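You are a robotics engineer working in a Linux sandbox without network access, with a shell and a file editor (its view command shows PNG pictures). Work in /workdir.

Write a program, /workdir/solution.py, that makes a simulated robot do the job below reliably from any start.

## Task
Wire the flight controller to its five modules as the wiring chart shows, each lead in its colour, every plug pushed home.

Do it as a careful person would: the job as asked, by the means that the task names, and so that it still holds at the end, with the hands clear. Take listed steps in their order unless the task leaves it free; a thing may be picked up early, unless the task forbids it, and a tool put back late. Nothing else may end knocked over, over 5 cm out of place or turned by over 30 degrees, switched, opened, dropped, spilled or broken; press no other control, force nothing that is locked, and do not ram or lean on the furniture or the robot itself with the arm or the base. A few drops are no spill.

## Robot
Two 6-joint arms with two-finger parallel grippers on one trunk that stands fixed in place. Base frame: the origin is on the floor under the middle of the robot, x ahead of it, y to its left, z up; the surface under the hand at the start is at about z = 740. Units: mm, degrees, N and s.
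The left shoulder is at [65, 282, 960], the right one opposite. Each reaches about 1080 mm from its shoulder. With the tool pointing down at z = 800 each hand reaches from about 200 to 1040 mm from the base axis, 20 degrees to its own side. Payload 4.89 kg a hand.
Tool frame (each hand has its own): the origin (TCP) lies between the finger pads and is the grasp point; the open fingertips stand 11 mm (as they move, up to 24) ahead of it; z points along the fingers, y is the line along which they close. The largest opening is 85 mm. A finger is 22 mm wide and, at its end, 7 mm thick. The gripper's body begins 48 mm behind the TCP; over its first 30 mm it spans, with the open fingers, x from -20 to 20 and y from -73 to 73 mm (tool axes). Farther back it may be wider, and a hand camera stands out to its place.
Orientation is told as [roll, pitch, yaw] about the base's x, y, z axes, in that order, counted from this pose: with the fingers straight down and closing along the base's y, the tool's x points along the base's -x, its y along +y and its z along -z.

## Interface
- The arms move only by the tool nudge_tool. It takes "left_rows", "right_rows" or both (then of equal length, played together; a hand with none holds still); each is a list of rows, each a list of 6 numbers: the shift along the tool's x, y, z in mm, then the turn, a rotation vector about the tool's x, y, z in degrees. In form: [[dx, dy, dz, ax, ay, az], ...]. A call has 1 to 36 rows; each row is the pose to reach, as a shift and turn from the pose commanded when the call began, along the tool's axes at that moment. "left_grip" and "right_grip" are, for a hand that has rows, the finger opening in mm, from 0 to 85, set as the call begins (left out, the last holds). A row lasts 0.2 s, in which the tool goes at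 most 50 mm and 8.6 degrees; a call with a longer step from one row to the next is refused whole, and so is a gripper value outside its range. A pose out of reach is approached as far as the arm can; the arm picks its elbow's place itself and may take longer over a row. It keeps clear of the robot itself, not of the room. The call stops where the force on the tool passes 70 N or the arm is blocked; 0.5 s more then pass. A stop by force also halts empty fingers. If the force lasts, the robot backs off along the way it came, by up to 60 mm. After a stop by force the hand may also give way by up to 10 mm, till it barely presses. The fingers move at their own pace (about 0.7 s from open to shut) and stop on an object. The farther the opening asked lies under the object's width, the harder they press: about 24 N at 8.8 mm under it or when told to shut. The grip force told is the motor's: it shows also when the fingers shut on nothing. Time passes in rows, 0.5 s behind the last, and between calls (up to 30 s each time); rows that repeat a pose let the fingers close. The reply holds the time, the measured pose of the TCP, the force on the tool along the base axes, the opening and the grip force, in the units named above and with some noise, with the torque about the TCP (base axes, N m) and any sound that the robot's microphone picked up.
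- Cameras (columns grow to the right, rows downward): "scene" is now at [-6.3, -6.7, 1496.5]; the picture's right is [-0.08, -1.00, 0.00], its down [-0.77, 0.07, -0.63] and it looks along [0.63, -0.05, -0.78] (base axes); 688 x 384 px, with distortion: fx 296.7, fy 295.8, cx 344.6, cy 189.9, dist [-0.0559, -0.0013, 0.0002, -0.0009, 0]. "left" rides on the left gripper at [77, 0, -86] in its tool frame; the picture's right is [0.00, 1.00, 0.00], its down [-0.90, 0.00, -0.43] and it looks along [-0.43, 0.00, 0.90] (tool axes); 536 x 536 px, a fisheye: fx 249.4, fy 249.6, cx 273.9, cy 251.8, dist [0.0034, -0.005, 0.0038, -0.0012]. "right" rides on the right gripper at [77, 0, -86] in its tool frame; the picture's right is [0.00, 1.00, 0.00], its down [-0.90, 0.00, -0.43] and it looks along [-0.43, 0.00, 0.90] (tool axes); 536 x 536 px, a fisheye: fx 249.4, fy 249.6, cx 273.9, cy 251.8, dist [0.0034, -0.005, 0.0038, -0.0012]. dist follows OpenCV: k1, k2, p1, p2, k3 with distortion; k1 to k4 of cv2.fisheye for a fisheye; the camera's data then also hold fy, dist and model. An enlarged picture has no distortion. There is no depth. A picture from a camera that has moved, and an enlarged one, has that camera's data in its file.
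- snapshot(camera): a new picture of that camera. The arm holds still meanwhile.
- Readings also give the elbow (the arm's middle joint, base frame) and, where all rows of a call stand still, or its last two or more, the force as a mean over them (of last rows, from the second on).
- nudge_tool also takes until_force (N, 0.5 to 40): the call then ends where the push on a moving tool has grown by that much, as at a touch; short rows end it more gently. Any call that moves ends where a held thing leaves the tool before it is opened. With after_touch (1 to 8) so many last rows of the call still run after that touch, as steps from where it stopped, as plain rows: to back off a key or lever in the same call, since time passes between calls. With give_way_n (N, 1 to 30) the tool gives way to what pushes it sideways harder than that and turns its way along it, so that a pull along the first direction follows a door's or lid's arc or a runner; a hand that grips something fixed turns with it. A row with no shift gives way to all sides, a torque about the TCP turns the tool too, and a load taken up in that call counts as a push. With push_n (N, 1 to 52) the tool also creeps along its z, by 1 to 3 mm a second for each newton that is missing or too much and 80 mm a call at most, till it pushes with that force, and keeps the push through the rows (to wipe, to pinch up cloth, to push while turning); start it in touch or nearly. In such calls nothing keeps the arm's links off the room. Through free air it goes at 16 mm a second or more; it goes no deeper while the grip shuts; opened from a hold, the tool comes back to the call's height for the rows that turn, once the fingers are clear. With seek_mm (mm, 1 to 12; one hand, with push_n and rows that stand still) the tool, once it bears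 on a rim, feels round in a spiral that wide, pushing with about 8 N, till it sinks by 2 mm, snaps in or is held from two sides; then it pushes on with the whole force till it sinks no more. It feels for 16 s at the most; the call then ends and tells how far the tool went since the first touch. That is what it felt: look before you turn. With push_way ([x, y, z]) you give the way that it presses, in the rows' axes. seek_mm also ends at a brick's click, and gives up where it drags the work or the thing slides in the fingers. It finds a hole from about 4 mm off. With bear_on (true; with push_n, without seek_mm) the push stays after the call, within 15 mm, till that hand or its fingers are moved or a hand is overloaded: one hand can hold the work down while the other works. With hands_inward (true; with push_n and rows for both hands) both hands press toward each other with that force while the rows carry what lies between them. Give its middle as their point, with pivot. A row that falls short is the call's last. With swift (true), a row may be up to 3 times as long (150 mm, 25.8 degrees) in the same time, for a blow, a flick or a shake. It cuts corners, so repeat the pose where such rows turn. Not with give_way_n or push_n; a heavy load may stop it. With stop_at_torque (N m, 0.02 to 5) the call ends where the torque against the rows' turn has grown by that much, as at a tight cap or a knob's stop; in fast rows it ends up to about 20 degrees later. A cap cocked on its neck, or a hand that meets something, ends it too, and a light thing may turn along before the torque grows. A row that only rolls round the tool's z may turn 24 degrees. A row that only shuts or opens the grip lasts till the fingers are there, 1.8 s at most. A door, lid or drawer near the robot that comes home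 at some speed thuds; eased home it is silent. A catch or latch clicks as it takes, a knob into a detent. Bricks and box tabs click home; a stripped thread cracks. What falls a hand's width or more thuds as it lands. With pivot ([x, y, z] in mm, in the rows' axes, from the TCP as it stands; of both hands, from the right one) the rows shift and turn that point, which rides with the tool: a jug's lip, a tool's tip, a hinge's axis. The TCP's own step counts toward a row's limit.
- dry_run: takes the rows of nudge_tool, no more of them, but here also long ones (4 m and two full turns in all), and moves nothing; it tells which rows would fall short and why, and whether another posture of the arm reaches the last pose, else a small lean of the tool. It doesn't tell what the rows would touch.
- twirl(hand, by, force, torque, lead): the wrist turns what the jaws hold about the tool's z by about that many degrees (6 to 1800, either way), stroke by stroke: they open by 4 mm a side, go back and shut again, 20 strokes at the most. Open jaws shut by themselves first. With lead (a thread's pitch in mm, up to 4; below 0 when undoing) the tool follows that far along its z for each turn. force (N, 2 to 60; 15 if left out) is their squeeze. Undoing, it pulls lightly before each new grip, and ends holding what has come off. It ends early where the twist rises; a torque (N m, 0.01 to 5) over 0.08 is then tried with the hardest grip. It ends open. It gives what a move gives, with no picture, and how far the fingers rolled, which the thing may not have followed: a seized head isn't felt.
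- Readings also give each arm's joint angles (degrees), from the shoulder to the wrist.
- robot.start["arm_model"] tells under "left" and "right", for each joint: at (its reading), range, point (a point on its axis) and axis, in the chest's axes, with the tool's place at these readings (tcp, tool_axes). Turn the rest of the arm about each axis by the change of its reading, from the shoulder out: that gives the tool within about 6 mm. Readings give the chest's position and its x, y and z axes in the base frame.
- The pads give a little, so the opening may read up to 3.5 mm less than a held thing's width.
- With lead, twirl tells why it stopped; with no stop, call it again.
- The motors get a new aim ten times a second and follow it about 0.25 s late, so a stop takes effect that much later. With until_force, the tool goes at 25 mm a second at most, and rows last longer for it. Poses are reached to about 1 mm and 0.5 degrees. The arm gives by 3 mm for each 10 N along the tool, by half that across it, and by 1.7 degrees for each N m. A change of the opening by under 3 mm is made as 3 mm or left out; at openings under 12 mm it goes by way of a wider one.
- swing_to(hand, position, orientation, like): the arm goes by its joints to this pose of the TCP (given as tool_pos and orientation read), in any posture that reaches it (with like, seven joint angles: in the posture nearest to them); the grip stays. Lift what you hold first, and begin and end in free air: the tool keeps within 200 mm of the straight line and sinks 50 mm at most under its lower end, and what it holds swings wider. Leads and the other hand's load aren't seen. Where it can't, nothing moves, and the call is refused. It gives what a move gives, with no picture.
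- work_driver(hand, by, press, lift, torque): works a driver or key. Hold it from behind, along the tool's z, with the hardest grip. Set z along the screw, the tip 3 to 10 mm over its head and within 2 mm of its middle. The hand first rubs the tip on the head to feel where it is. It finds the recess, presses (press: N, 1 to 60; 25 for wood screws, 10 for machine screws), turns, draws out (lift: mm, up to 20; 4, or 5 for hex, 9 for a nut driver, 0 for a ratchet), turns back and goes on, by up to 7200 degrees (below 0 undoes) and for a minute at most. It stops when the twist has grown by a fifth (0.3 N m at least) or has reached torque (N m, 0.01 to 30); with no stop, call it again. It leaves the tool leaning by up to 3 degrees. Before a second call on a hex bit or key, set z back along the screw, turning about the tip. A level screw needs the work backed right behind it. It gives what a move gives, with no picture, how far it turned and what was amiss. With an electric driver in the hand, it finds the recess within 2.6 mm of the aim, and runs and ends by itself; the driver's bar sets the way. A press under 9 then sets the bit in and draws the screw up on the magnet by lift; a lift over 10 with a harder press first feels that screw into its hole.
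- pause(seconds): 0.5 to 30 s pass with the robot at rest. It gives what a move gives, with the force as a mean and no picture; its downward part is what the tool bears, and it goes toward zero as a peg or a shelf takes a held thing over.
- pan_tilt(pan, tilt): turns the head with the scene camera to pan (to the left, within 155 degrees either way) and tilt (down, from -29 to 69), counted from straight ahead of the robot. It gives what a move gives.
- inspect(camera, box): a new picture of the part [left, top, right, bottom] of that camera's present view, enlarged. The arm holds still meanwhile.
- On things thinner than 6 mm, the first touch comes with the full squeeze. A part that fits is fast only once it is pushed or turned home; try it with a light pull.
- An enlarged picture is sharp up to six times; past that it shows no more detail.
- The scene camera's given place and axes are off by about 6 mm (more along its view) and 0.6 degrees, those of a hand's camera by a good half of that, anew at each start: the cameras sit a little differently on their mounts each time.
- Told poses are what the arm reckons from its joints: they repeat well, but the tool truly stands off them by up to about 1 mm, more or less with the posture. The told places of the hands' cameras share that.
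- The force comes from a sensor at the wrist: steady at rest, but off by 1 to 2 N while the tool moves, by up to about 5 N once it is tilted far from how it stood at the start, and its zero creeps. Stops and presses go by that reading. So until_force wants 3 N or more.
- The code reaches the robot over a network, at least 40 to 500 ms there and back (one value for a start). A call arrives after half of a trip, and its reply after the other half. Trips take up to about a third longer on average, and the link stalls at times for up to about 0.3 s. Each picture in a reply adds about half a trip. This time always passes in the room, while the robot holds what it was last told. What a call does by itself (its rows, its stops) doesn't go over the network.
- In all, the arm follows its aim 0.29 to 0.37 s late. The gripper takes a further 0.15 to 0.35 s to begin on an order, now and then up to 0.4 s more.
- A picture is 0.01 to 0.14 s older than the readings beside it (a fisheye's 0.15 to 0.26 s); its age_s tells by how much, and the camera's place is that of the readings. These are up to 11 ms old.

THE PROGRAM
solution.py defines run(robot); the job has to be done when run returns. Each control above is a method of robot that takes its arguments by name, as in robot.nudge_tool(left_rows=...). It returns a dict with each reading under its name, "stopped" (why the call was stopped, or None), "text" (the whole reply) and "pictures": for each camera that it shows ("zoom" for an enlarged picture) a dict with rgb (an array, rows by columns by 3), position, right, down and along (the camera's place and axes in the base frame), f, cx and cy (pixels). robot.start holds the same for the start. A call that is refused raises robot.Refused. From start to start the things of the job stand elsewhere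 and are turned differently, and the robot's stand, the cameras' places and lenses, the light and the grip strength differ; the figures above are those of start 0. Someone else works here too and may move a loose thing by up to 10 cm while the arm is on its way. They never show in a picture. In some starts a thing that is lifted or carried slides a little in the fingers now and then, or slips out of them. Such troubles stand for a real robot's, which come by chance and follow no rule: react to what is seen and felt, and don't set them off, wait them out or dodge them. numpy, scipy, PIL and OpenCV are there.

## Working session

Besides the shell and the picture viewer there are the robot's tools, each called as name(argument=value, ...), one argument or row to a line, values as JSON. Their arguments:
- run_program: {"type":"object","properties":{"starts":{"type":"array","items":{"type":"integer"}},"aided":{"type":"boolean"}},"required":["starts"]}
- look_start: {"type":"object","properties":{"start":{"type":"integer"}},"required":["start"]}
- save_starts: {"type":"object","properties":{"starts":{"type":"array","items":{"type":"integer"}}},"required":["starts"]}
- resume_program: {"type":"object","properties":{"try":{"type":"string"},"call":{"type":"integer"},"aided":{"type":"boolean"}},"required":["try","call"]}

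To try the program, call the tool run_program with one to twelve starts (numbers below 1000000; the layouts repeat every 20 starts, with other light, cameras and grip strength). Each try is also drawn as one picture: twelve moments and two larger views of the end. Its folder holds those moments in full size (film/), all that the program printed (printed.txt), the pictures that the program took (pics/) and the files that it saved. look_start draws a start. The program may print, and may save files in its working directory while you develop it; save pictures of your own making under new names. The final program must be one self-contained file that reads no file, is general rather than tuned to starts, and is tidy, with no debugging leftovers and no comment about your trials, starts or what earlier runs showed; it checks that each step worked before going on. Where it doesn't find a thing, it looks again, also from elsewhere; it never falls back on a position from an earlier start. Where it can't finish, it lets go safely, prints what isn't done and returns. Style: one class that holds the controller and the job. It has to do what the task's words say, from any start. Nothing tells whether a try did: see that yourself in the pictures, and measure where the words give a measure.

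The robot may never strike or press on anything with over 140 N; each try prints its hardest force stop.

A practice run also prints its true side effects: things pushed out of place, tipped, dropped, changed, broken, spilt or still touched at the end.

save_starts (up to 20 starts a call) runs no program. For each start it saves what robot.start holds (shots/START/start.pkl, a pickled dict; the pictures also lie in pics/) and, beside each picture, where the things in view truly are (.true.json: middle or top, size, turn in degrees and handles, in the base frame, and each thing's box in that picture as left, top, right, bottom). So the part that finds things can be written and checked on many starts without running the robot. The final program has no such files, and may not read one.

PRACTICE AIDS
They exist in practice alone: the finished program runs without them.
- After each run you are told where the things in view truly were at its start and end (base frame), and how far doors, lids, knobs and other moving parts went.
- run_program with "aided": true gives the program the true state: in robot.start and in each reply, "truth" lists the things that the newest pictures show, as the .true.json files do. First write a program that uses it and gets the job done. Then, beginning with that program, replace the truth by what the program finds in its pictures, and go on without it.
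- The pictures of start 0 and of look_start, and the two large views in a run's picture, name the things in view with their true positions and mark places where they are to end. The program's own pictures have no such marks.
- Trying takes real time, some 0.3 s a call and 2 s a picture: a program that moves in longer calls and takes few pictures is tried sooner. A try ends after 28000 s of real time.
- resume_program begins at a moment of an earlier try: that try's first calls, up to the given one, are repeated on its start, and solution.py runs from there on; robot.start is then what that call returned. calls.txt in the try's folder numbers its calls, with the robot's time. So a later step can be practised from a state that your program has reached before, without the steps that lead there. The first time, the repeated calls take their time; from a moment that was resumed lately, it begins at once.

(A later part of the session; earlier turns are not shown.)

```bash
cd /workdir; ls -R runs/002_start0; cat runs/002_start0/calls.txt; head -60 runs/002_start0/printed.txt; python3 -c "
import pickle,cv2,numpy as np
o=pickle.load(open('runs/002_start0/out.pkl','rb'))
g=lambda k:list(o[k].values())[0]['rgb']
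cv2.imwrite('v/a.png',np.hstack([g('board'),g('chart')])[...,::-1])
cv2.imwrite('v/b.png',np.vstack([np.hstack([g('r1'),g('r2'),g('r3')]),np.hstack([g('l1'),g('l2'),g('l2')*0])])[...,::-1])
"
```

```text
runs/002_start0:
calls.txt
film
film.png
out.pkl
pics
printed.txt
solution.py

runs/002_start0/film:
00_0s.png
01_0s.png
02_0s.png
03_7s.png
04_7s.png
05_7s.png
06_7s.png
07_7s.png
08_7s.png
09_8s.png
10_8s.png
11_8s.png

runs/002_start0/pics:
000_left.json
000_left.png
000_right.json
000_right.png
000_scene.json
000_scene.png
001_zoom.json
001_zoom.png
002_zoom.json
002_zoom.png
004_right.json
004_right.png
005_zoom.json
005_zoom.png
006_zoom.json
006_zoom.png
009_left.json
009_left.png
010_zoom.json
010_zoom.png
1 0.2 s inspect
2 0.6 s inspect
3 3.5 s nudge_tool
4 3.8 s snapshot
5 4.3 s inspect
6 4.8 s inspect
7 7.1 s nudge_tool
8 7.4 s snapshot
9 7.9 s inspect
4.74 times; it has an f, cx and cy of its own
t: 3.5
left_tool_pos: [580.5, 303.9, 987.9]
left_orientation: [0.0, -0.1, 0.0]
left_wrist_force: [-0.6, 0.0, 0.3]
left_wrist_torque: [0.02, -0.05, 0.01]
left_finger_gap: 85.1
left_grasp_force: 0.1
left_joint angles: [-2.0, 7.4, 0.0, 105.4, 112.9, 90.0, -2.0]
left_elbow: [115.2, 414.9, 1382.0]
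right_tool_pos: [680.0, -19.3, 900.5]
right_orientation: [-0.2, 0.1, -0.1]
right_wrist_force: [0.3, 0.1, 0.0]
right_wrist_torque: [-0.02, 0.03, 0.01]
right_finger_gap: 85.1
right_grasp_force: 0.2
right_joint angles: [22.4, 38.5, 0.0, 74.0, 112.3, 90.1, 22.5]
right_elbow: [301.9, -311.9, 1293.1]
right joints allow a turn about the tool's z of: [150.0, -190.0]
chest position: [0.1, 0.0, 960.1]
chest axes: [[1.0, 0.0001, 0.0001], [-0.0001, 1.0, 0.0], [-0.0001, 0.0, 1.0]]
head pan, tilt: [-4.8, 50.8] []
taken
t: 7.1
left_tool_pos: [559.2, 199.7, 799.9]
left_orientation: [0.1, 0.0, 0.0]
left_wrist_force: [0.0, 0.2, 0.3]
left_wrist_torque: [-0.02, 0.01, 0.01]
left_finger_gap: 85.1
left_grasp_force: 0.0
left_joint angles: [9.6, 25.1, 0.0, 115.5, 140.6, 90.1, 9.6]
left_elbow: [237.1, 382.9, 1344.8]
right_tool_pos: [680.0, -20.1, 900.5]
right_orientation: [0.0, 0.0, -0.1]
right_wrist_force: [0.1, 0.2, -0.3]
right_wrist_torque: [-0.04, 0.0, 0.0]
right_finger_gap: 85.1
right_grasp_force: 0.1
right_joint angles: [22.4, 38.4, 0.0, 74.2, 112.5, 90.0, 22.4]
right_elbow: [301.0, -312.9, 1293.0]
left joints allow a turn about the tool's z of: [180.0, -160.0]
chest position: [0.2, 0.0, 960.1]
chest axes: [[1.0, -0.0001, 0.0], [0.0001, 1.0, 0.0], [0.0, 0.0, 1.0]]
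head pan, tilt: [-4.8, 50.8] []
board zoom {'position': array([  -6.3,   -6.7, 1496.5]), 'right': array([-0.0838, -0.9965,  0.    ]), 'down': array([-0.7723,  0.065 , -0.6319]), 'along': array([ 0.6297, -0.053 , -0.7751]), 'f': 1405.9, 'cx': 365.6, 'cy': 286.2, 'age_s': 0.023, 'rgb': (382, 688, 3)}
chart zoom {'position': array([  -6.3,   -6.7, 1496.5]), 'right': array([-0.0838, -0.9965,  0.    ]), 'down': array([-0.7723,  0.065 , -0.6319]), 'along': array([ 0.6297, -0.053 , -0.775 ]), 'f': 1097.7, 'cx': 398.8, 'cy': 567.5, 'age_s': 0.041, 'rgb': (382, 688, 3)}
r1 right {'position': array([603.2, -19.9, 986.9]), 'right': array([ 0.    ,  1.    , -0.0027]), 'down': array([0.9033, 0.001 , 0.4291]), 'along': array([ 0.4291, -0.0024, -0.9033]), 'f': 249.4, 'cx': 273.9, 'cy': 251.8, 'fy': 249.6, 'dist': array([ 0.0034, -0.005 ,  0.0038, -0.0012]), 'model': 'fisheye', 'age_s': 0.218, 'rgb': (536, 536, 3)}
r2 zoom {'position': array([603.2, -20.2, 986.9]), 'right': array([ 1.0e-04,  1.0e+00, -2.3e-03]), 'down': array([9.032e-01, 8.000e-04, 4.291e-01]), 'along': array([ 0.4291, -0.0021, -0.9032]), 'f': 357.7, 'cx': 278.2, 'cy': 411.3, 'age_s': 0.201, 'rgb': (536, 536, 3)}
r3 zoom {'position': array([603.2, -20.2, 986.9]), 'right': array([ 1.0e-04,  1.0e+00, -2.5e-03]), 'down': array([9.033e-01, 9.000e-04, 4.291e-01]), 'along': array([ 0.4291, -0.0022, -0.9033]), 'f': 1074.9, 'cx': 288.0, 'cy': 761.9, 'age_s': 0.219, 'rgb': (536, 536, 3)}
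l1 left {'position': array([482. , 199.3, 886.9]), 'right': array([-5.0e-04,  1.0e+00, -2.4e-03]), 'down': array([0.9022, 0.0014, 0.4314]), 'along': array([ 0.4314, -0.002 , -0.9022]), 'f': 249.4, 'cx': 273.9, 'cy': 251.8, 'fy': 249.6, 'dist': array([ 0.0034, -0.005 ,  0.0038, -0.0012]), 'model': 'fisheye', 'age_s': 0.21, 'rgb': (536, 536, 3)}
l2 zoom {'position': array([482. , 199.5, 886.9]), 'right': array([-5.0e-04,  1.0e+00, -2.7e-03]), 'down': array([0.9021, 0.0017, 0.4315]), 'along': array([ 0.4315, -0.0023, -0.9021]), 'f': 570.2, 'cx': 339.6, 'cy': 333.4, 'age_s': 0.216, 'rgb': (536, 536, 3)}
```

View /workdir/v/a.png

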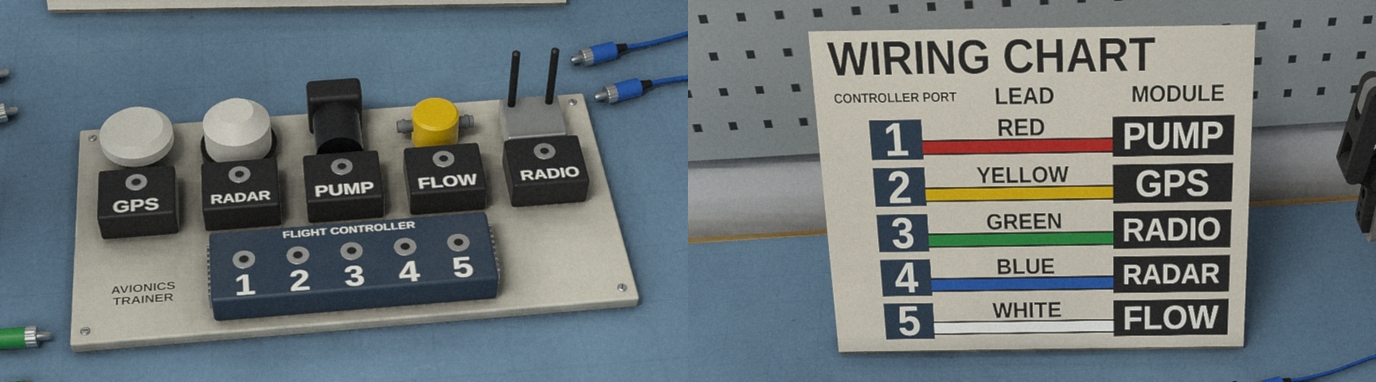

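View /workdir/v/b.png

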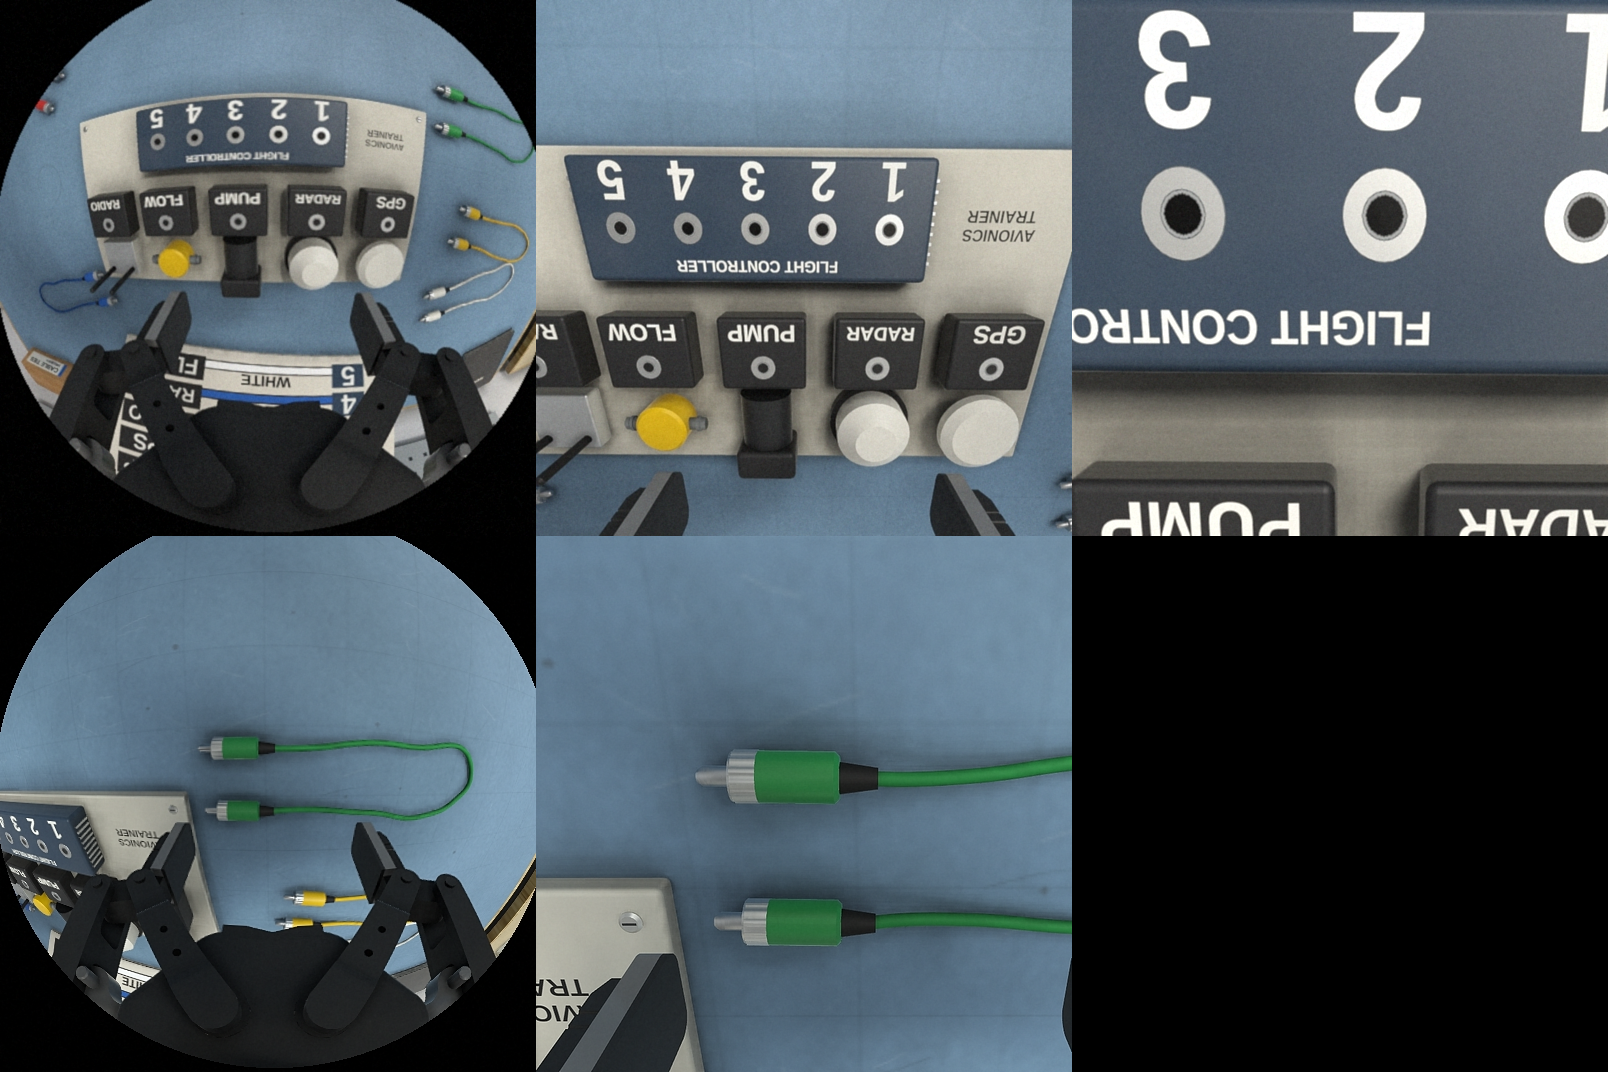

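View /workdir/runs/002_start0/film.png

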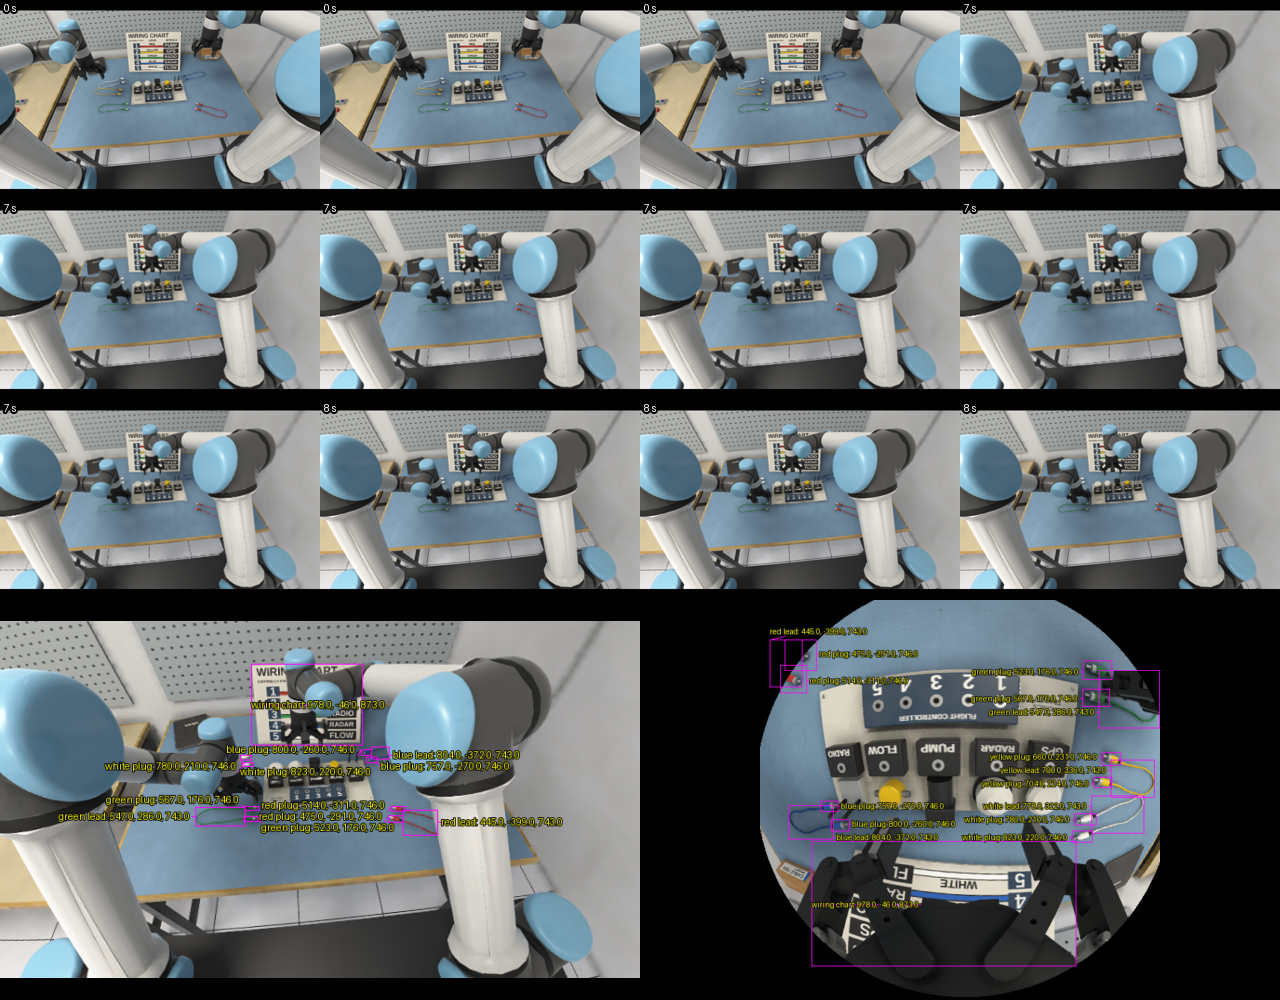

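```bash
cd /workdir; cat > base.py <<'E'
import numpy as np, pickle, cv2, time
from scipy.spatial.transform import Rotation as Rot
R0=np.diag([-1.,1,-1])
def rot(o): return Rot.from_euler('xyz',o,degrees=True).as_matrix()@R0
def Rz(a): return Rot.from_euler('z',a,degrees=True).as_matrix()
def Ry(a): return Rot.from_euler('y',a,degrees=True).as_matrix()
def Rx(a): return Rot.from_euler('x',a,degrees=True).as_matrix()
def unit(v): v=np.array(v,float); return v/np.linalg.norm(v,axis=-1,keepdims=True)
def frame(z,x):
    z=unit(z); x=unit(np.array(x,float)-z*np.dot(x,z)); return np.c_[x,np.cross(z,x),z]
class X:
    def __init__(s,robot):
        s.robot=robot; s.r=robot.start; s.out={}
        s.cmd={h:s.pose(h) for h in ('left','right')}
    def pose(s,h): return np.array(s.r[h+'_tool_pos']),rot(s.r[h+'_orientation'])
    def show(s,h,tag=''):
        r=s.r
        print(tag,'t',r['t'],h,r[h+'_tool_pos'],r[h+'_orientation'],'F',r[h+'_wrist_force'],'T',r[h+'_wrist_torque'],'gap',r[h+'_finger_gap'],r[h+'_grasp_force'],'q',r[h+'_joint angles'],'stop',r['stopped'],
          [l for l in r['text'].split('\n') if not l.startswith(('t:','left_','right_','chest','head pan','left joints','right joints'))])
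    def move(s,h,p=None,R=None,grip=None,step=40,astep=7,hold=0,tag='',**k):
        p0,Ra=s.cmd[h]
        if p is None: p=p0
        if R is None: R=Ra
        d=Ra.T@(np.array(p)-p0); w=Rot.from_matrix(Ra.T@R).as_rotvec(degrees=True)
        n=min(36-hold,int(max(np.linalg.norm(d)/step,np.linalg.norm(w)/astep))+1)
        rows=[[float(v) for v in np.r_[d,w]*min(1,(i+1)/n)] for i in range(n+hold)]
        kw={h+'_rows':rows}
        if grip is not None: kw[h+'_grip']=grip
        s.r=s.robot.nudge_tool(**kw,**k); s.show(h,tag)
        s.cmd[h]=(np.array(p,float),R) if not s.r['stopped'] and not k else s.pose(h)
    def snap(s,name,c):
        s.r=s.robot.snapshot(camera=c); p=s.r['pictures'][c]; s.keep(name,c,p); return p
    def zoom(s,name,c,box):
        s.r=s.robot.inspect(camera=c,box=[int(b) for b in box]); p=s.r['pictures']['zoom']; s.keep(name,c,p); return p
    def keep(s,name,c,p):
        p=dict(p); p['truth']=s.r.get('truth'); p['cam']=c; p['tool']={h:s.pose(h) for h in ('left','right')}
        s.out[name]=p; pickle.dump(s.out,open('out.pkl','wb'))
    def px(s,c,P):
        st=s.robot.start['pictures'][c] if c in s.robot.start.get('pictures',{}) else None
        if c=='scene':
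            q=np.array([st['right'],st['down'],st['along']])@(np.array(P)-st['position']); return np.array([345+297*q[0]/q[2],190+296*q[1]/q[2]]) 
        p,R=s.pose(c); q=R.T@(np.array(P)-p)-[77,0,-86]
        q=np.array([[0,1,0],[-.903,0,-.43],[-.43,0,.903]])@q
        th=np.arctan2(np.hypot(q[0],q[1]),q[2]); return np.array([274,252])+249.4*th*unit(q[:2])
    def zoomat(s,name,c,P,half):
        u=s.px(c,P); hx=half*(688/384 if c=='scene' else 1); return s.zoom(name,c,[u[0]-hx,u[1]-half,u[0]+hx,u[1]+half])
def look(cam,target,up):
    a=unit(np.array(target,float)-cam); d=-unit(np.array(up,float)-a*np.dot(up,a)); r=np.cross(d,a)
    C=np.c_[r,d,a]; Ct=np.array([[0,1,0],[-.903,0,-.43],[-.43,0,.903]]).T
    R=Rot.from_matrix(C@Ct.T).as_matrix(); return np.array(cam)-R@[77,0,-86],R
E
cat > exp.py <<'E'
def run(robot):
    x=X(robot)
    print(robot.start.get('truth'))
    x.move('left',[580,400,1000],R0)
    for i,(p,yaw,pitch) in enumerate([([700,-20,900],0,0),([720,-100,900],0,-15),([720,60,900],0,-15),([660,-60,900],70,0),([660,0,900],-70,0)]):
        x.move('right',p,Rz(yaw)@Ry(-pitch)@R0,hold=1)
        x.zoomat(f'b{i}','right',[660,-20,770],130)
    x.move('right',[600,-200,950],R0)
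    p,R=look([430,-20,850],[680,-20,770],[0,0,1]); print(p,R)
    x.move('right',[600,-200,900],R0,grip=14)
    x.snap('s','scene')
    x.move('right',[600,-60,900],Rz(90)@R0)
    x.zoomat('g','scene',[600,-60,960],60)
    x.move('right',[550,0,950],Ry(-50)@Rz(90)@R0)
    x.zoomat('g2','scene',[500,0,1000],80)
    x.snap('s2','scene')
E
cat base.py exp.py > solution.py
cat > sheet.py <<'E'
import sys,pickle,cv2,numpy as np
def sheet(ims,path='v/a.png',cols=3,scale=1.0,labels=None):
    H=max(i.shape[0] for i in ims);W=max(i.shape[1] for i in ims)
    cols=min(cols,len(ims))
    rows=(len(ims)+cols-1)//cols; S=np.zeros((rows*H,cols*W,3),np.uint8)
    for k,i in enumerate(ims):
        if i.ndim==2: i=np.dstack([i]*3)
        i=np.ascontiguousarray(i).copy()
        if labels: cv2.putText(i,str(labels[k]),(4,16),0,0.55,(255,0,255),1,cv2.LINE_AA)
        S[k//cols*H:k//cols*H+i.shape[0],k%cols*W:k%cols*W+i.shape[1]]=i
    if scale!=1: S=cv2.resize(S,None,fx=scale,fy=scale,interpolation=cv2.INTER_AREA)
    cv2.imwrite(path,S[...,::-1])
if __name__=='__main__':
    o=pickle.load(open(sys.argv[1]+'/out.pkl','rb'))
    ks=sys.argv[4:] or list(o)
    sheet([o[k]['rgb'] for k in ks],cols=int(sys.argv[2]),scale=float(sys.argv[3]),labels=ks)
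E
```

```text
(no output)
```

run_program(
  starts=[0],
  aided=true,
)

```text
start 0: the program crashed; ended at 5 s after 3 calls; force stops 0; side effects: none; picture: runs/003_start0/film.png
truly, at the start (base frame, mm): red lead middle [445.0, -399.0, 743.0]; red plug middle [475.0, -291.0, 746.0], turned -27.0 degrees; red plug middle [514.0, -311.0, 746.0], turned -27.0 degrees; yellow lead middle [700.0, 336.0, 743.0]; yellow plug middle [660.0, 231.0, 746.0], turned -10.0 degrees; yellow plug middle [704.0, 224.0, 746.0], turned -10.0 degrees; green lead middle [547.0, 286.0, 743.0]; green plug middle [523.0, 176.0, 746.0], turned -1.0 degrees; green plug middle [567.0, 176.0, 746.0], turned -1.0 degrees; blue lead middle [804.0, -372.0, 743.0]; blue plug middle [757.0, -270.0, 746.0], turned 14.0 degrees; blue plug middle [800.0, -260.0, 746.0], turned 14.0 degrees; white lead middle [778.0, 322.0, 743.0]; white plug middle [780.0, 210.0, 746.0], turned 12.0 degrees; white plug middle [823.0, 220.0, 746.0], turned 12.0 degrees
truly, at the end (base frame, mm): red lead middle [445.0, -399.0, 743.0]; red plug middle [475.0, -291.0, 746.0], turned -27.0 degrees; red plug middle [514.0, -311.0, 746.0], turned -27.0 degrees; yellow lead middle [700.0, 336.0, 743.0]; yellow plug middle [660.0, 231.0, 746.0], turned -10.0 degrees; yellow plug middle [704.0, 224.0, 746.0], turned -10.0 degrees; green lead middle [547.0, 286.0, 743.0]; green plug middle [523.0, 176.0, 746.0], turned -1.0 degrees; green plug middle [567.0, 176.0, 746.0], turned -1.0 degrees; blue lead middle [804.0, -372.0, 743.0]; blue plug middle [757.0, -270.0, 746.0], turned 14.0 degrees; blue plug middle [800.0, -260.0, 746.0], turned 14.0 degrees; white lead middle [778.0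, 322.0, 743.0]; white plug middle [780.0, 210.0, 746.0], turned 12.0 degrees; white plug middle [823.0, 220.0, 746.0], turned 12.0 degrees; wiring chart middle [978.0, -46.0, 873.0], turned -95.0 degrees
802.0, -443.0, 742.0], [832.0, -440.0, 742.0], [805.0, -282.0, 746.0]], 'top_z': 746.0}, {'name': 'blue plug', 'centre': [757.0, -270.0, 746.0], 'size': [14.0, 14.0, 46.0], 'yaw': 14.0, 'tilt': 90, 'foot_top_z': [737.0, 756.0]}, {'name': 'blue plug', 'centre': [800.0, -260.0, 746.0], 'size': [14.0, 14.0, 46.0], 'yaw': 14.0, 'tilt': 90, 'foot_top_z': [737.0, 756.0]}, {'name': 'white lead', 'centre': [778.0, 322.0, 743.0], 'corners': [[741.0, 381.0, 742.0], [775.0, 232.0, 746.0], [818.0, 242.0, 746.0], [773.0, 394.0, 742.0]], 'top_z': 746.0}, {'name': 'white plug', 'centre': [780.0, 210.0, 746.0], 'size': [14.0, 14.0, 46.0], 'yaw': 12.0, 'tilt': 90, 'foot_top_z': [737.0, 756.0]}, {'name': 'white plug', 'centre': [823.0, 220.0, 746.0], 'size': [14.0, 14.0, 46.0], 'yaw': 12.0, 'tilt': 90, 'foot_top_z': [737.0, 756.0]}]
 t 1.4 left [580.1, 399.8, 1000.3] [-0.2, -0.1, 0.0] F [0.0, -0.7, 0.2] T [0.11, 0.0, 0.0] gap 85.1 0.1 q [-12.8, 4.9, 0.0, 106.2, 111.2, 89.8, -12.8] stop None []
 t 4.5 right [699.7, -19.8, 900.0] [0.0, 0.1, 0.0] F [-0.2, 0.3, 0.0] T [-0.05, -0.04, 0.01] gap 85.1 0.1 q [21.8, 40.6, 0.0, 70.4, 110.9, 90.0, 21.9] stop None []
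Traceback (most recent call last):
  File "solution.py", line 57, in run
    x.zoomat(f'b{i}','right',[660,-20,770],130)
    ~~~~~~~~^^^^^^^^^^^^^^^^^^^^^^^^^^^^^^^^^^^
  File "solution.py", line 46, in zoomat
    u=s.px(c,P); hx=half*(688/384 if c=='scene' else 1); return s.zoom(name,c,[u[0]-hx,u[1]-half,u[0]+hx,u[1]+half])
                                                                ~~~~~~^^^^^^^^^^^^^^^^^^^^^^^^^^^^^^^^^^^^^^^^^^^^^^
  File "solution.py", line 34, in zoom
    s.r=s.robot.inspect(camera=c,box=[int(b) for b in box]); p=s.r['pictures']['zoom']; s.keep(name,c,p); return p
                                                                                        ~~~~~~^^^^^^^^^^
  File "solution.py", line 36, in keep
    p=dict(p); p['truth']=s.r.get('truth'); p['cam']=c; p['tool']={h:s.pose(h) for h in ('left','right')}
                                                                     ~~~~~~^^^
  File "solution.py", line 15, in pose
    def pose(s,h): return np.array(s.r[h+'_tool_pos']),rot(s.r[h+'_orientation'])
                                   ~~~^^^^^^^^^^^^^^^
KeyError: 'left_tool_pos'
```

```bash
cd /workdir; python3 - <<'E'
s=open('base.py').read()
s=s.replace("s.r=s.robot.inspect(camera=c,box=[int(b) for b in box]); p=s.r['pictures']['zoom']; s.keep(name,c,p); return p","r=s.robot.inspect(camera=c,box=[int(b) for b in box]); p=r['pictures']['zoom']; p['truth']=r.get('truth'); s.keep(name,c,p); return p")
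s=s.replace("p=s.r['pictures'][c]; s.keep","p=s.r['pictures'][c]; p['truth']=s.r.get('truth'); s.keep").replace("p=dict(p); p['truth']=s.r.get('truth');","p=dict(p);")
open('base.py','w').write(s)
E
sed -i '/print(robot.start.get/d' exp.py; cat base.py exp.py > solution.py
```

```text
(no output)
```

run_program(
  starts=[0],
  aided=true,
)

```text
start 0: the program crashed; ended at 25 s after 14 calls; force stops 0; side effects: none; picture: runs/004_start0/film.png
truly, at the start (base frame, mm): red lead middle [445.0, -399.0, 743.0]; red plug middle [475.0, -291.0, 746.0], turned -27.0 degrees; red plug middle [514.0, -311.0, 746.0], turned -27.0 degrees; yellow lead middle [700.0, 336.0, 743.0]; yellow plug middle [660.0, 231.0, 746.0], turned -10.0 degrees; yellow plug middle [704.0, 224.0, 746.0], turned -10.0 degrees; green lead middle [547.0, 286.0, 743.0]; green plug middle [523.0, 176.0, 746.0], turned -1.0 degrees; green plug middle [567.0, 176.0, 746.0], turned -1.0 degrees; blue lead middle [804.0, -372.0, 743.0]; blue plug middle [757.0, -270.0, 746.0], turned 14.0 degrees; blue plug middle [800.0, -260.0, 746.0], turned 14.0 degrees; white lead middle [778.0, 322.0, 743.0]; white plug middle [780.0, 210.0, 746.0], turned 12.0 degrees; white plug middle [823.0, 220.0, 746.0], turned 12.0 degrees
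truly, at the end (base frame, mm): red lead middle [445.0, -399.0, 743.0]; red plug middle [475.0, -291.0, 746.0], turned -27.0 degrees; red plug middle [514.0, -311.0, 746.0], turned -27.0 degrees; yellow lead middle [700.0, 336.0, 743.0]; yellow plug middle [660.0, 231.0, 746.0], turned -10.0 degrees; yellow plug middle [704.0, 224.0, 746.0], turned -10.0 degrees; green lead middle [547.0, 286.0, 743.0]; green plug middle [523.0, 176.0, 746.0], turned -1.0 degrees; green plug middle [567.0, 176.0, 746.0], turned -1.0 degrees; blue lead middle [804.0, -372.0, 743.0]; blue plug middle [757.0, -270.0, 746.0], turned 14.0 degrees; blue plug middle [800.0, -260.0, 746.0], turned 14.0 degrees; white lead middle [778.0, 322.0, 743.0]; white plug middle [780.0, 210.0, 746.0], turned 12.0 degrees; white plug middle [823.0, 220.0, 746.0], turned 12.0 degrees; wiring chart middle [978.0, -46.0, 873.0], turned -95.0 degrees
 t 1.4 left [579.3, 400.4, 1000.5] [-0.2, -0.1, 0.0] F [-0.1, -0.5, 0.2] T [0.09, 0.0, -0.01] gap 85.1 0.1 q [-12.9, 4.8, 0.0, 106.3, 111.2, 89.8, -12.9] stop None []
 t 4.5 right [699.6, -19.5, 899.7] [0.0, 0.1, 0.0] F [-0.2, 0.8, 0.0] T [-0.11, -0.03, 0.01] gap 85.1 0.0 q [21.8, 40.7, 0.0, 70.3, 110.9, 90.0, 21.9] stop None []
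 t 6.7 right [720.0, -100.4, 900.0] [0.0, 15.2, 0.0] F [1.2, 2.2, -0.8] T [-0.31, 0.18, 0.07] gap 85.1 0.0 q [14.1, 45.5, 0.0, 59.1, 89.9, 86.3, 13.6] stop None []
 t 9.4 right [719.7, 60.0, 900.0] [-0.1, 15.1, 0.0] F [1.3, 2.1, -0.1] T [-0.3, 0.16, 0.07] gap 85.1 0.1 q [24.7, 60.1, 0.0, 32.0, 78.3, 83.8, 24.0] stop None []
 t 13.2 right [659.9, -60.1, 900.7] [-0.2, 0.1, 70.2] F [0.5, 0.4, 0.1] T [-0.06, 0.06, 0.0] gap 85.1 0.1 q [20.0, 33.5, 0.0, 82.6, 116.2, 90.2, -50.2] stop None []
 t 19.1 right [659.6, 0.5, 900.0] [-0.1, -0.1, -69.8] F [0.1, 0.4, 0.0] T [-0.05, -0.01, 0.0] gap 85.1 0.0 q [24.5, 37.7, 0.0, 75.4, 113.0, 90.1, 94.3] stop None []
 t 22.7 right [599.6, -200.1, 949.8] [0.1, 0.1, 0.0] F [-0.3, 0.3, -0.3] T [-0.05, -0.05, 0.0] gap 85.1 0.1 q [8.8, 16.1, 0.0, 100.7, 116.6, 89.9, 8.8] stop None []
[525.56259996 -20.         785.24824722] [[-0.13430915  0.          0.99093948]
 [ 0.         -1.          0.        ]
 [ 0.99093948  0.          0.13430915]]
 t 24.7 right [600.0, -199.8, 899.7] [-0.2, -0.1, -0.1] F [0.3, 0.1, 0.4] T [-0.02, 0.01, 0.0] gap 14.1 0.0 q [9.0, 19.6, 0.0, 104.4, 124.0, 90.2, 9.1] stop None []
Traceback (most recent call last):
  File "solution.py", line 60, in run
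    x.snap('s','scene')
    ~~~~~~^^^^^^^^^^^^^
  File "solution.py", line 32, in snap
    s.r=s.robot.snapshot(camera=c); p=s.r['pictures'][c]; p['truth']=s.r.get('truth'); s.keep(name,c,p); return p
                                                                                       ~~~~~~^^^^^^^^^^
  File "solution.py", line 36, in keep
    p=dict(p); p['cam']=c; p['tool']={h:s.pose(h) for h in ('left','right')}
                                        ~~~~~~^^^
  File "solution.py", line 15, in pose
    def pose(s,h): return np.array(s.r[h+'_tool_pos']),rot(s.r[h+'_orientation'])
                                   ~~~^^^^^^^^^^^^^^^
KeyError: 'left_tool_pos'
```

```bash
cd /workdir; python3 - <<'E'
s=open('base.py').read()
s=s.replace("s.r=s.robot.snapshot(camera=c); p=s.r['pictures'][c]; p['truth']=s.r.get('truth');","r=s.robot.snapshot(camera=c); p=r['pictures'][c]; p['truth']=r.get('truth');")
open('base.py','w').write(s)
E
python3 sheet.py runs/004_start0 3 1
```

```text
(no output)
```

View /workdir/v/a.png

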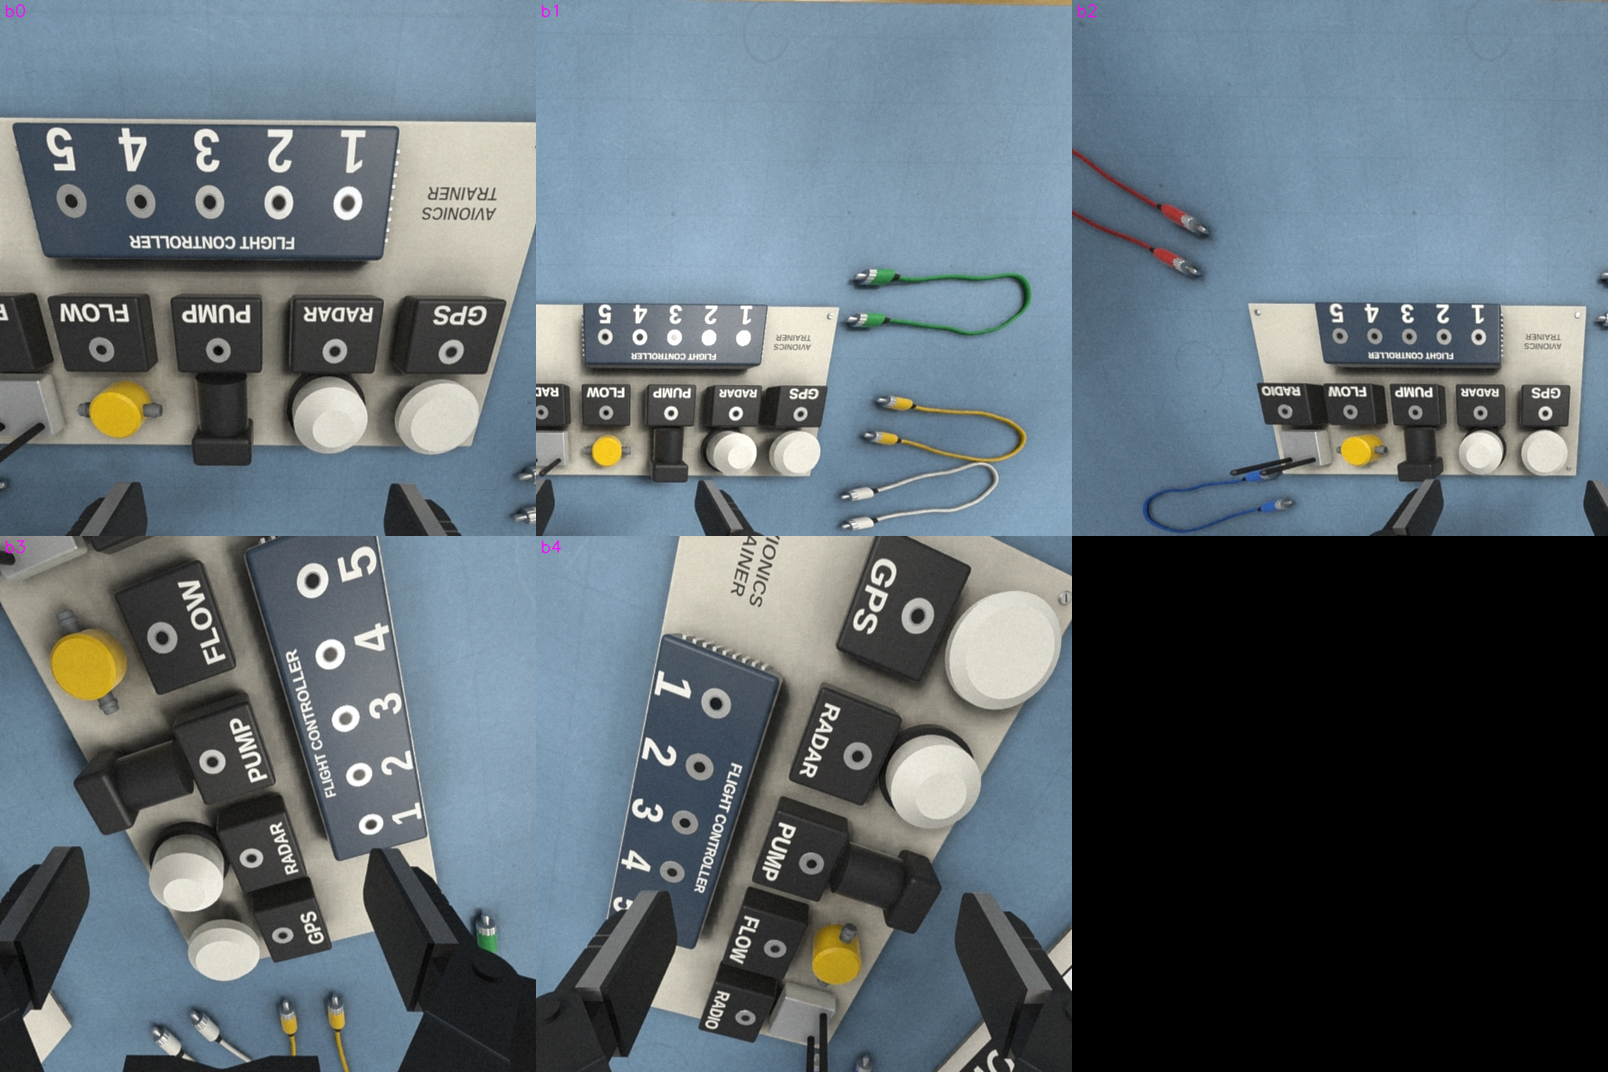

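```bash
cd /workdir; cat > tri.py <<'E'
import pickle,numpy as np
np.set_printoptions(precision=1,suppress=True,linewidth=160)
def ray(p,u):
    d=p['right']*(u[0]-p['cx'])/p['f']+p['down']*(u[1]-p['cy'])/p['f']+p['along']; return d/np.linalg.norm(d)
def tri(obs):
    A=np.zeros((3,3));b=np.zeros(3)
    for p,u in obs:
        d=ray(p,u);M=np.eye(3)-np.outer(d,d);A+=M;b+=M@p['position']
    X=np.linalg.solve(A,b)
    return X,np.array([np.linalg.norm(np.cross(X-p['position'],ray(p,u))) for p,u in obs])
def onz(p,u,z):
    d=ray(p,u); return p['position']+d*(z-p['position'][2])/d[2]
E
python3 - <<'E'
from tri import *
o=pickle.load(open('runs/004_start0/out.pkl','rb'))
def G(pts):
    obs=[]
    for x,y in pts:
        k=int(x//536+3*(y//536)); obs.append((o[f'b{k}'],(x%536,y%536)))
    return obs
D={'1':[(348,202),(743,338),(1478,337),(371,824),(716,703)],
'3':[(209,202),(674,337),(1409,336),(345,718),(685,822)],
'5':[(71,201),(605,337),(1340,336),(312,580)],
'GPS':[(451,351),(801,413),(1545,413),(282,935),(917,615)],
'RADAR':[(335,351),(736,413),(1480,413),(251,858),(857,756)],
'PUMP':[(218,350),(671,413),(1415,412),(212,761),(811,863)],
'FLOW':[(101,349),(606,412),(1350,412),(162,637),(775,949)],
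'RADIO':[(541,412),(1285,411),(745,1017)],
'radartop':[(339,429),(740,458),(1478,458),(183,892),(939,796)],
'gpstop':[(441,420),(796,454),(1544,454),(223,954),(1006,645)],
'flowtop':[(114,411),(607,451),(1354,451),(84,666),(837,957)],
'pumptop':[(222,449),(671,472),(1415,473),(94,800),(918,893)],
'screw':[(830,316),(1578,315)],
'screwb':[(1568,468),(1064,598)],
}
for k,v in D.items(): print(k,*tri(G(v)))
p=o['b2']
for n,u,z in [('c1',(1249-1072,303),748),('c2',(1586-1072,307),748),('c3',(1575-1072,476),748),('fc1',(1315-1072,303),772),('fc2',(1497-1072,364),772),('fc3',(1497-1072,305),772),('gps1',(1522-1072,387),772),('gps2',(1567-1072,426),772)]: print(n,onz(p,u,z))
o2=pickle.load(open('runs/002_start0/out.pkl','rb'))
print('ant',tri([(o2['board']['zoom'],(516,53)),(o['b2'],(1232-1072,472))]),tri([(o2['board']['zoom'],(555,50)),(o['b2'],(1232-1072,472))]),tri([(o2['board']['zoom'],(516,53)),(o['b2'],(1260-1072,472))]))
p=o2['l2']['zoom']
for u in [(695,776),(727,776),(755,776),(840,777),(878,778),(800,750),(800,804),(712,768),(712,785),(900,772),(900,786),(843,763),(843,793),(876,767),(876,790)]: print(u,onz(p,(u[0]-536,u[1]-536),746))
E
```

```text
1 [597.2  19.7 772.8] [0.  1.5 0.1 1.5 2.1]
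3 [596.7 -51.8 773. ] [0.8 1.3 0.5 1.8 2.1]
5 [ 597.  -123.2  773.5] [0.6 1.1 0.9 1.1]
GPS [674.9  90.9 772. ] [0.5 0.4 0.3 1.7 2. ]
RADAR [674.6  19.1 773. ] [0.5 0.8 0.5 1.4 2.3]
PUMP [674.1 -52.4 773.1] [0.6 1.1 0.4 1.4 2.3]
FLOW [ 673.5 -123.6  773.9] [0.4 0.9 0.7 1.3 1.9]
RADIO [ 672.6 -197.1  771.3] [1.4 0.3 1.6]
radartop [720.4  19.3 789.1] [3.2 1.5 1.5 0.6 3.4]
gpstop [720.9  92.7 772.9] [1.3 1.4 1.7 1.8 3. ]
flowtop [ 717.6 -124.4  769.9] [1.8 0.7 2.8 2.1 4.3]
pumptop [743.  -52.7 776.8] [1.3 2.2 3.2 5.1 4.9]
screw [566.  129.5 744.7] [0.5 0.5]
screwb [747.8 127.7 739.6] [0. 0.]
c1 [ 554.2 -239.4  748. ]
c2 [558.6 137.2 748. ]
c3 [756. 135. 748.]
fc1 [ 564.9 -144.3  772. ]
fc2 [623.6  39.  772. ]
fc3 [566.9  39.9 772. ]
gps1 [647.2  65.6 772. ]
gps2 [689.4 116.  772. ]
ant (array([ 721.1, -171.8,  843.5]), array([1.5, 1.5])) (array([ 730.1, -200.1,  829.4]), array([7., 7.])) (array([ 729. , -172.2,  830.7]), array([6.3, 6.3]))
(695, 776) [523.2 153.2 746. ]
(727, 776) [523.1 161.4 746. ]
(755, 776) [523.1 168.5 746. ]
(840, 777) [523.4 190.1 746. ]
(878, 778) [523.6 199.7 746. ]
(800, 750) [516.5 180.3 746. ]
(800, 804) [530.6 179.5 746. ]
(712, 768) [521.1 157.8 746. ]
(712, 785) [525.5 157.2 746. ]
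(900, 772) [522.  205.3 746. ]
(900, 786) [525.7 205.4 746. ]
(843, 763) [519.7 190.9 746. ]
(843, 793) [527.6 190.7 746. ]
(876, 767) [520.8 199.2 746. ]
(876, 790) [526.8 199.2 746. ]
```

```bash
cd /workdir; cat >> base.py <<'E'
Z=np.array([0,0,1.])
def grasp_pose(c,a,th,back=0.,table=739.,clear=1.):
    # c: middle of the plug, a: towards the pin; returns tcp, R, tip in the tool frame, axis in the tool frame
    s,k=np.sin(np.radians(th)),np.cos(np.radians(th))
    R=frame(-k*Z+s*a,k*a+s*Z)
    corner=np.array(c,float)+a*back; corner[2]=table+clear
    p=corner-R@[-11*np.sign(th),0,24]
    return p,R,R.T@(np.array(c)+23*a-p),R.T@a
def ins_R(h,th):
    s,k=np.sin(np.radians(th)),np.cos(np.radians(th)); h=unit(h)
    return frame(-s*Z+k*h,-k*Z-s*h)
E
cat > exp.py <<'E'
def run(robot):
    x=X(robot)
    th=55
    a=Rz(-1)@[0,-1.,0]; c=np.array([567,176,746.])
    p,R,tip,ax=grasp_pose(c,a,th,back=-3); print(p,tip,ax)
    x.move('right',[700,-250,900],Rz(-90)@Ry(-30)@R0)
    x.move('left',p+80*Z,R,grip=30)
    x.zoomat('pre','left',c,70)
    x.move('left',p+10*Z,R)
    x.move('left',p-4*Z,R,step=2,until_force=4,tag='touch')
    x.move('left',x.cmd['left'][0]+1.0*Z,R,hold=1)
    x.zoomat('s0','scene',c+[0,50,50],50)
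    x.move('left',grip=0,hold=4)
    x.zoomat('held','left',c,70)
    x.move('left',p+80*Z,R)
    x.zoomat('held2','left',c+80*Z,70)
    Ri=ins_R([1,0,0],th); S=np.array([597,-52,773.])
    x.move('left',S+70*Z-Ri@tip,Ri,astep=5)
    x.zoomat('held3','left',S+80*Z,70)
    x.zoomat('s1','scene',S+[0,80,50],70)
    x.move('left',S+8*Z-Ri@tip,Ri,hold=1)
    x.zoomat('held4','left',S+15*Z,60)
    x.snap('r','right')
    x.zoomat('r2','right',S+[-60,0,50],90)
    x.zoomat('r3','right',S+[0,0,20],45)
    x.snap('l','left')
    x.zoomat('s2','scene',S+[0,80,50],70)
E
cat base.py exp.py > solution.py
```

```text
(no output)
```

run_program(
  starts=[0],
  aided=true,
)

```text
start 0: the program crashed; ended at 28 s after 18 calls; force stops 0; side effects: av green lead b is still touched; picture: runs/005_start0/film.png
truly, at the start (base frame, mm): red lead middle [445.0, -399.0, 743.0]; red plug middle [475.0, -291.0, 746.0], turned -27.0 degrees; red plug middle [514.0, -311.0, 746.0], turned -27.0 degrees; yellow lead middle [700.0, 336.0, 743.0]; yellow plug middle [660.0, 231.0, 746.0], turned -10.0 degrees; yellow plug middle [704.0, 224.0, 746.0], turned -10.0 degrees; green lead middle [547.0, 286.0, 743.0]; green plug middle [523.0, 176.0, 746.0], turned -1.0 degrees; green plug middle [567.0, 176.0, 746.0], turned -1.0 degrees; blue lead middle [804.0, -372.0, 743.0]; blue plug middle [757.0, -270.0, 746.0], turned 14.0 degrees; blue plug middle [800.0, -260.0, 746.0], turned 14.0 degrees; white lead middle [778.0, 322.0, 743.0]; white plug middle [780.0, 210.0, 746.0], turned 12.0 degrees; white plug middle [823.0, 220.0, 746.0], turned 12.0 degrees
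truly, at the end (base frame, mm): red lead middle [445.0, -399.0, 743.0]; red plug middle [475.0, -291.0, 746.0], turned -27.0 degrees; red plug middle [514.0, -311.0, 746.0], turned -27.0 degrees; yellow lead middle [700.0, 336.0, 743.0]; yellow plug middle [660.0, 231.0, 746.0], turned -10.0 degrees; yellow plug middle [704.0, 224.0, 746.0], turned -10.0 degrees; green lead middle [646.0, 21.0, 806.0]; green plug middle [538.0, 102.0, 749.0], turned 88.0 degrees; green plug middle [598.0, -52.0, 802.0], turned -157.0 degrees; blue lead middle [804.0, -372.0, 743.0]; blue plug middle [757.0, -270.0, 746.0], turned 14.0 degrees; blue plug middle [800.0, -260.0, 746.0], turned 14.0 degrees; white lead middle [778.0, 322.0, 743.0]; white plug middle [780.0, 210.0, 746.0], turned 12.0 degrees; white plug middle [823.0, 220.0, 746.0], turned 12.0 degrees; wiring chart middle [978.0, -46.0, 873.0], turned -95.0 degrees
 3.3] T [0.58, 0.14, -0.13] gap 30.4 0.1 q [-11.9, 35.9, 0.0, 121.6, 139.2, 36.9, 67.5] stop None []
touch t 11.8 left [566.9, 192.3, 762.7] [-0.1, 55.2, 88.7] F [1.2, -2.4, 4.0] T [0.56, 0.11, -0.12] gap 30.4 0.0 q [-11.9, 37.4, 0.0, 121.5, 140.8, 36.9, 67.7] stop stopped in row 8 (left hand): the force on the tool changed by as much as was asked; the commanded pose now lies on the row's line, as far along as the tool got ["stopped in row 8 (left hand): the force on the tool changed by as much as was asked; the commanded pose now lies on the row's line, as far along as the tool got"]
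 t 13.2 left [566.8, 192.0, 763.8] [-0.2, 54.7, 89.2] F [1.1, -2.3, 2.9] T [0.53, 0.12, -0.13] gap 30.4 0.1 q [-11.8, 37.1, 0.0, 122.0, 142.1, 37.2, 69.0] stop None []
 t 16.1 left [566.8, 192.0, 763.9] [-0.2, 54.7, 89.1] F [0.9, -2.3, 3.6] T [0.55, 0.11, -0.1] gap 13.1 24.1 q [-11.8, 37.1, 0.0, 122.0, 142.1, 37.2, 68.9] stop None []
 t 17.9 left [567.7, 192.4, 842.6] [-0.1, 54.7, 89.2] F [0.8, -2.5, 2.4] T [0.49, 0.11, -0.11] gap 13.1 23.8 q [-11.8, 25.9, 0.0, 121.5, 130.5, 37.2, 69.0] stop None []
 t 24.1 left [581.3, -52.7, 881.8] [0.5, -35.1, 0.1] F [-1.3, -1.7, 0.1] T [0.17, -0.07, 0.13] gap 12.8 23.4 q [38.5, 33.5, 0.0, 102.5, 164.5, 111.4, 33.2] stop None []
 t 26.7 left [580.9, -52.5, 819.1] [0.4, -35.0, 0.1] F [-1.5, -2.1, 0.6] T [0.23, -0.07, 0.19] gap 12.8 23.6 q [38.5, 40.1, 0.0, 103.5, 172.1, 111.4, 33.2] stop None []
Traceback (most recent call last):
  File "solution.py", line 85, in run
    x.zoomat('r2','right',S+[-60,0,50],90)
    ~~~~~~~~^^^^^^^^^^^^^^^^^^^^^^^^^^^^^^
  File "solution.py", line 46, in zoomat
    u=s.px(c,P); hx=half*(688/384 if c=='scene' else 1); return s.zoom(name,c,[u[0]-hx,u[1]-half,u[0]+hx,u[1]+half])
                                                                ~~~~~~^^^^^^^^^^^^^^^^^^^^^^^^^^^^^^^^^^^^^^^^^^^^^^
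  File "solution.py", line 34, in zoom
    r=s.robot.inspect(camera=c,box=[int(b) for b in box]); p=r['pictures']['zoom']; p['truth']=r.get('truth'); s.keep(name,c,p); return p
Refused: -117 is not a number from 0 to 536
```

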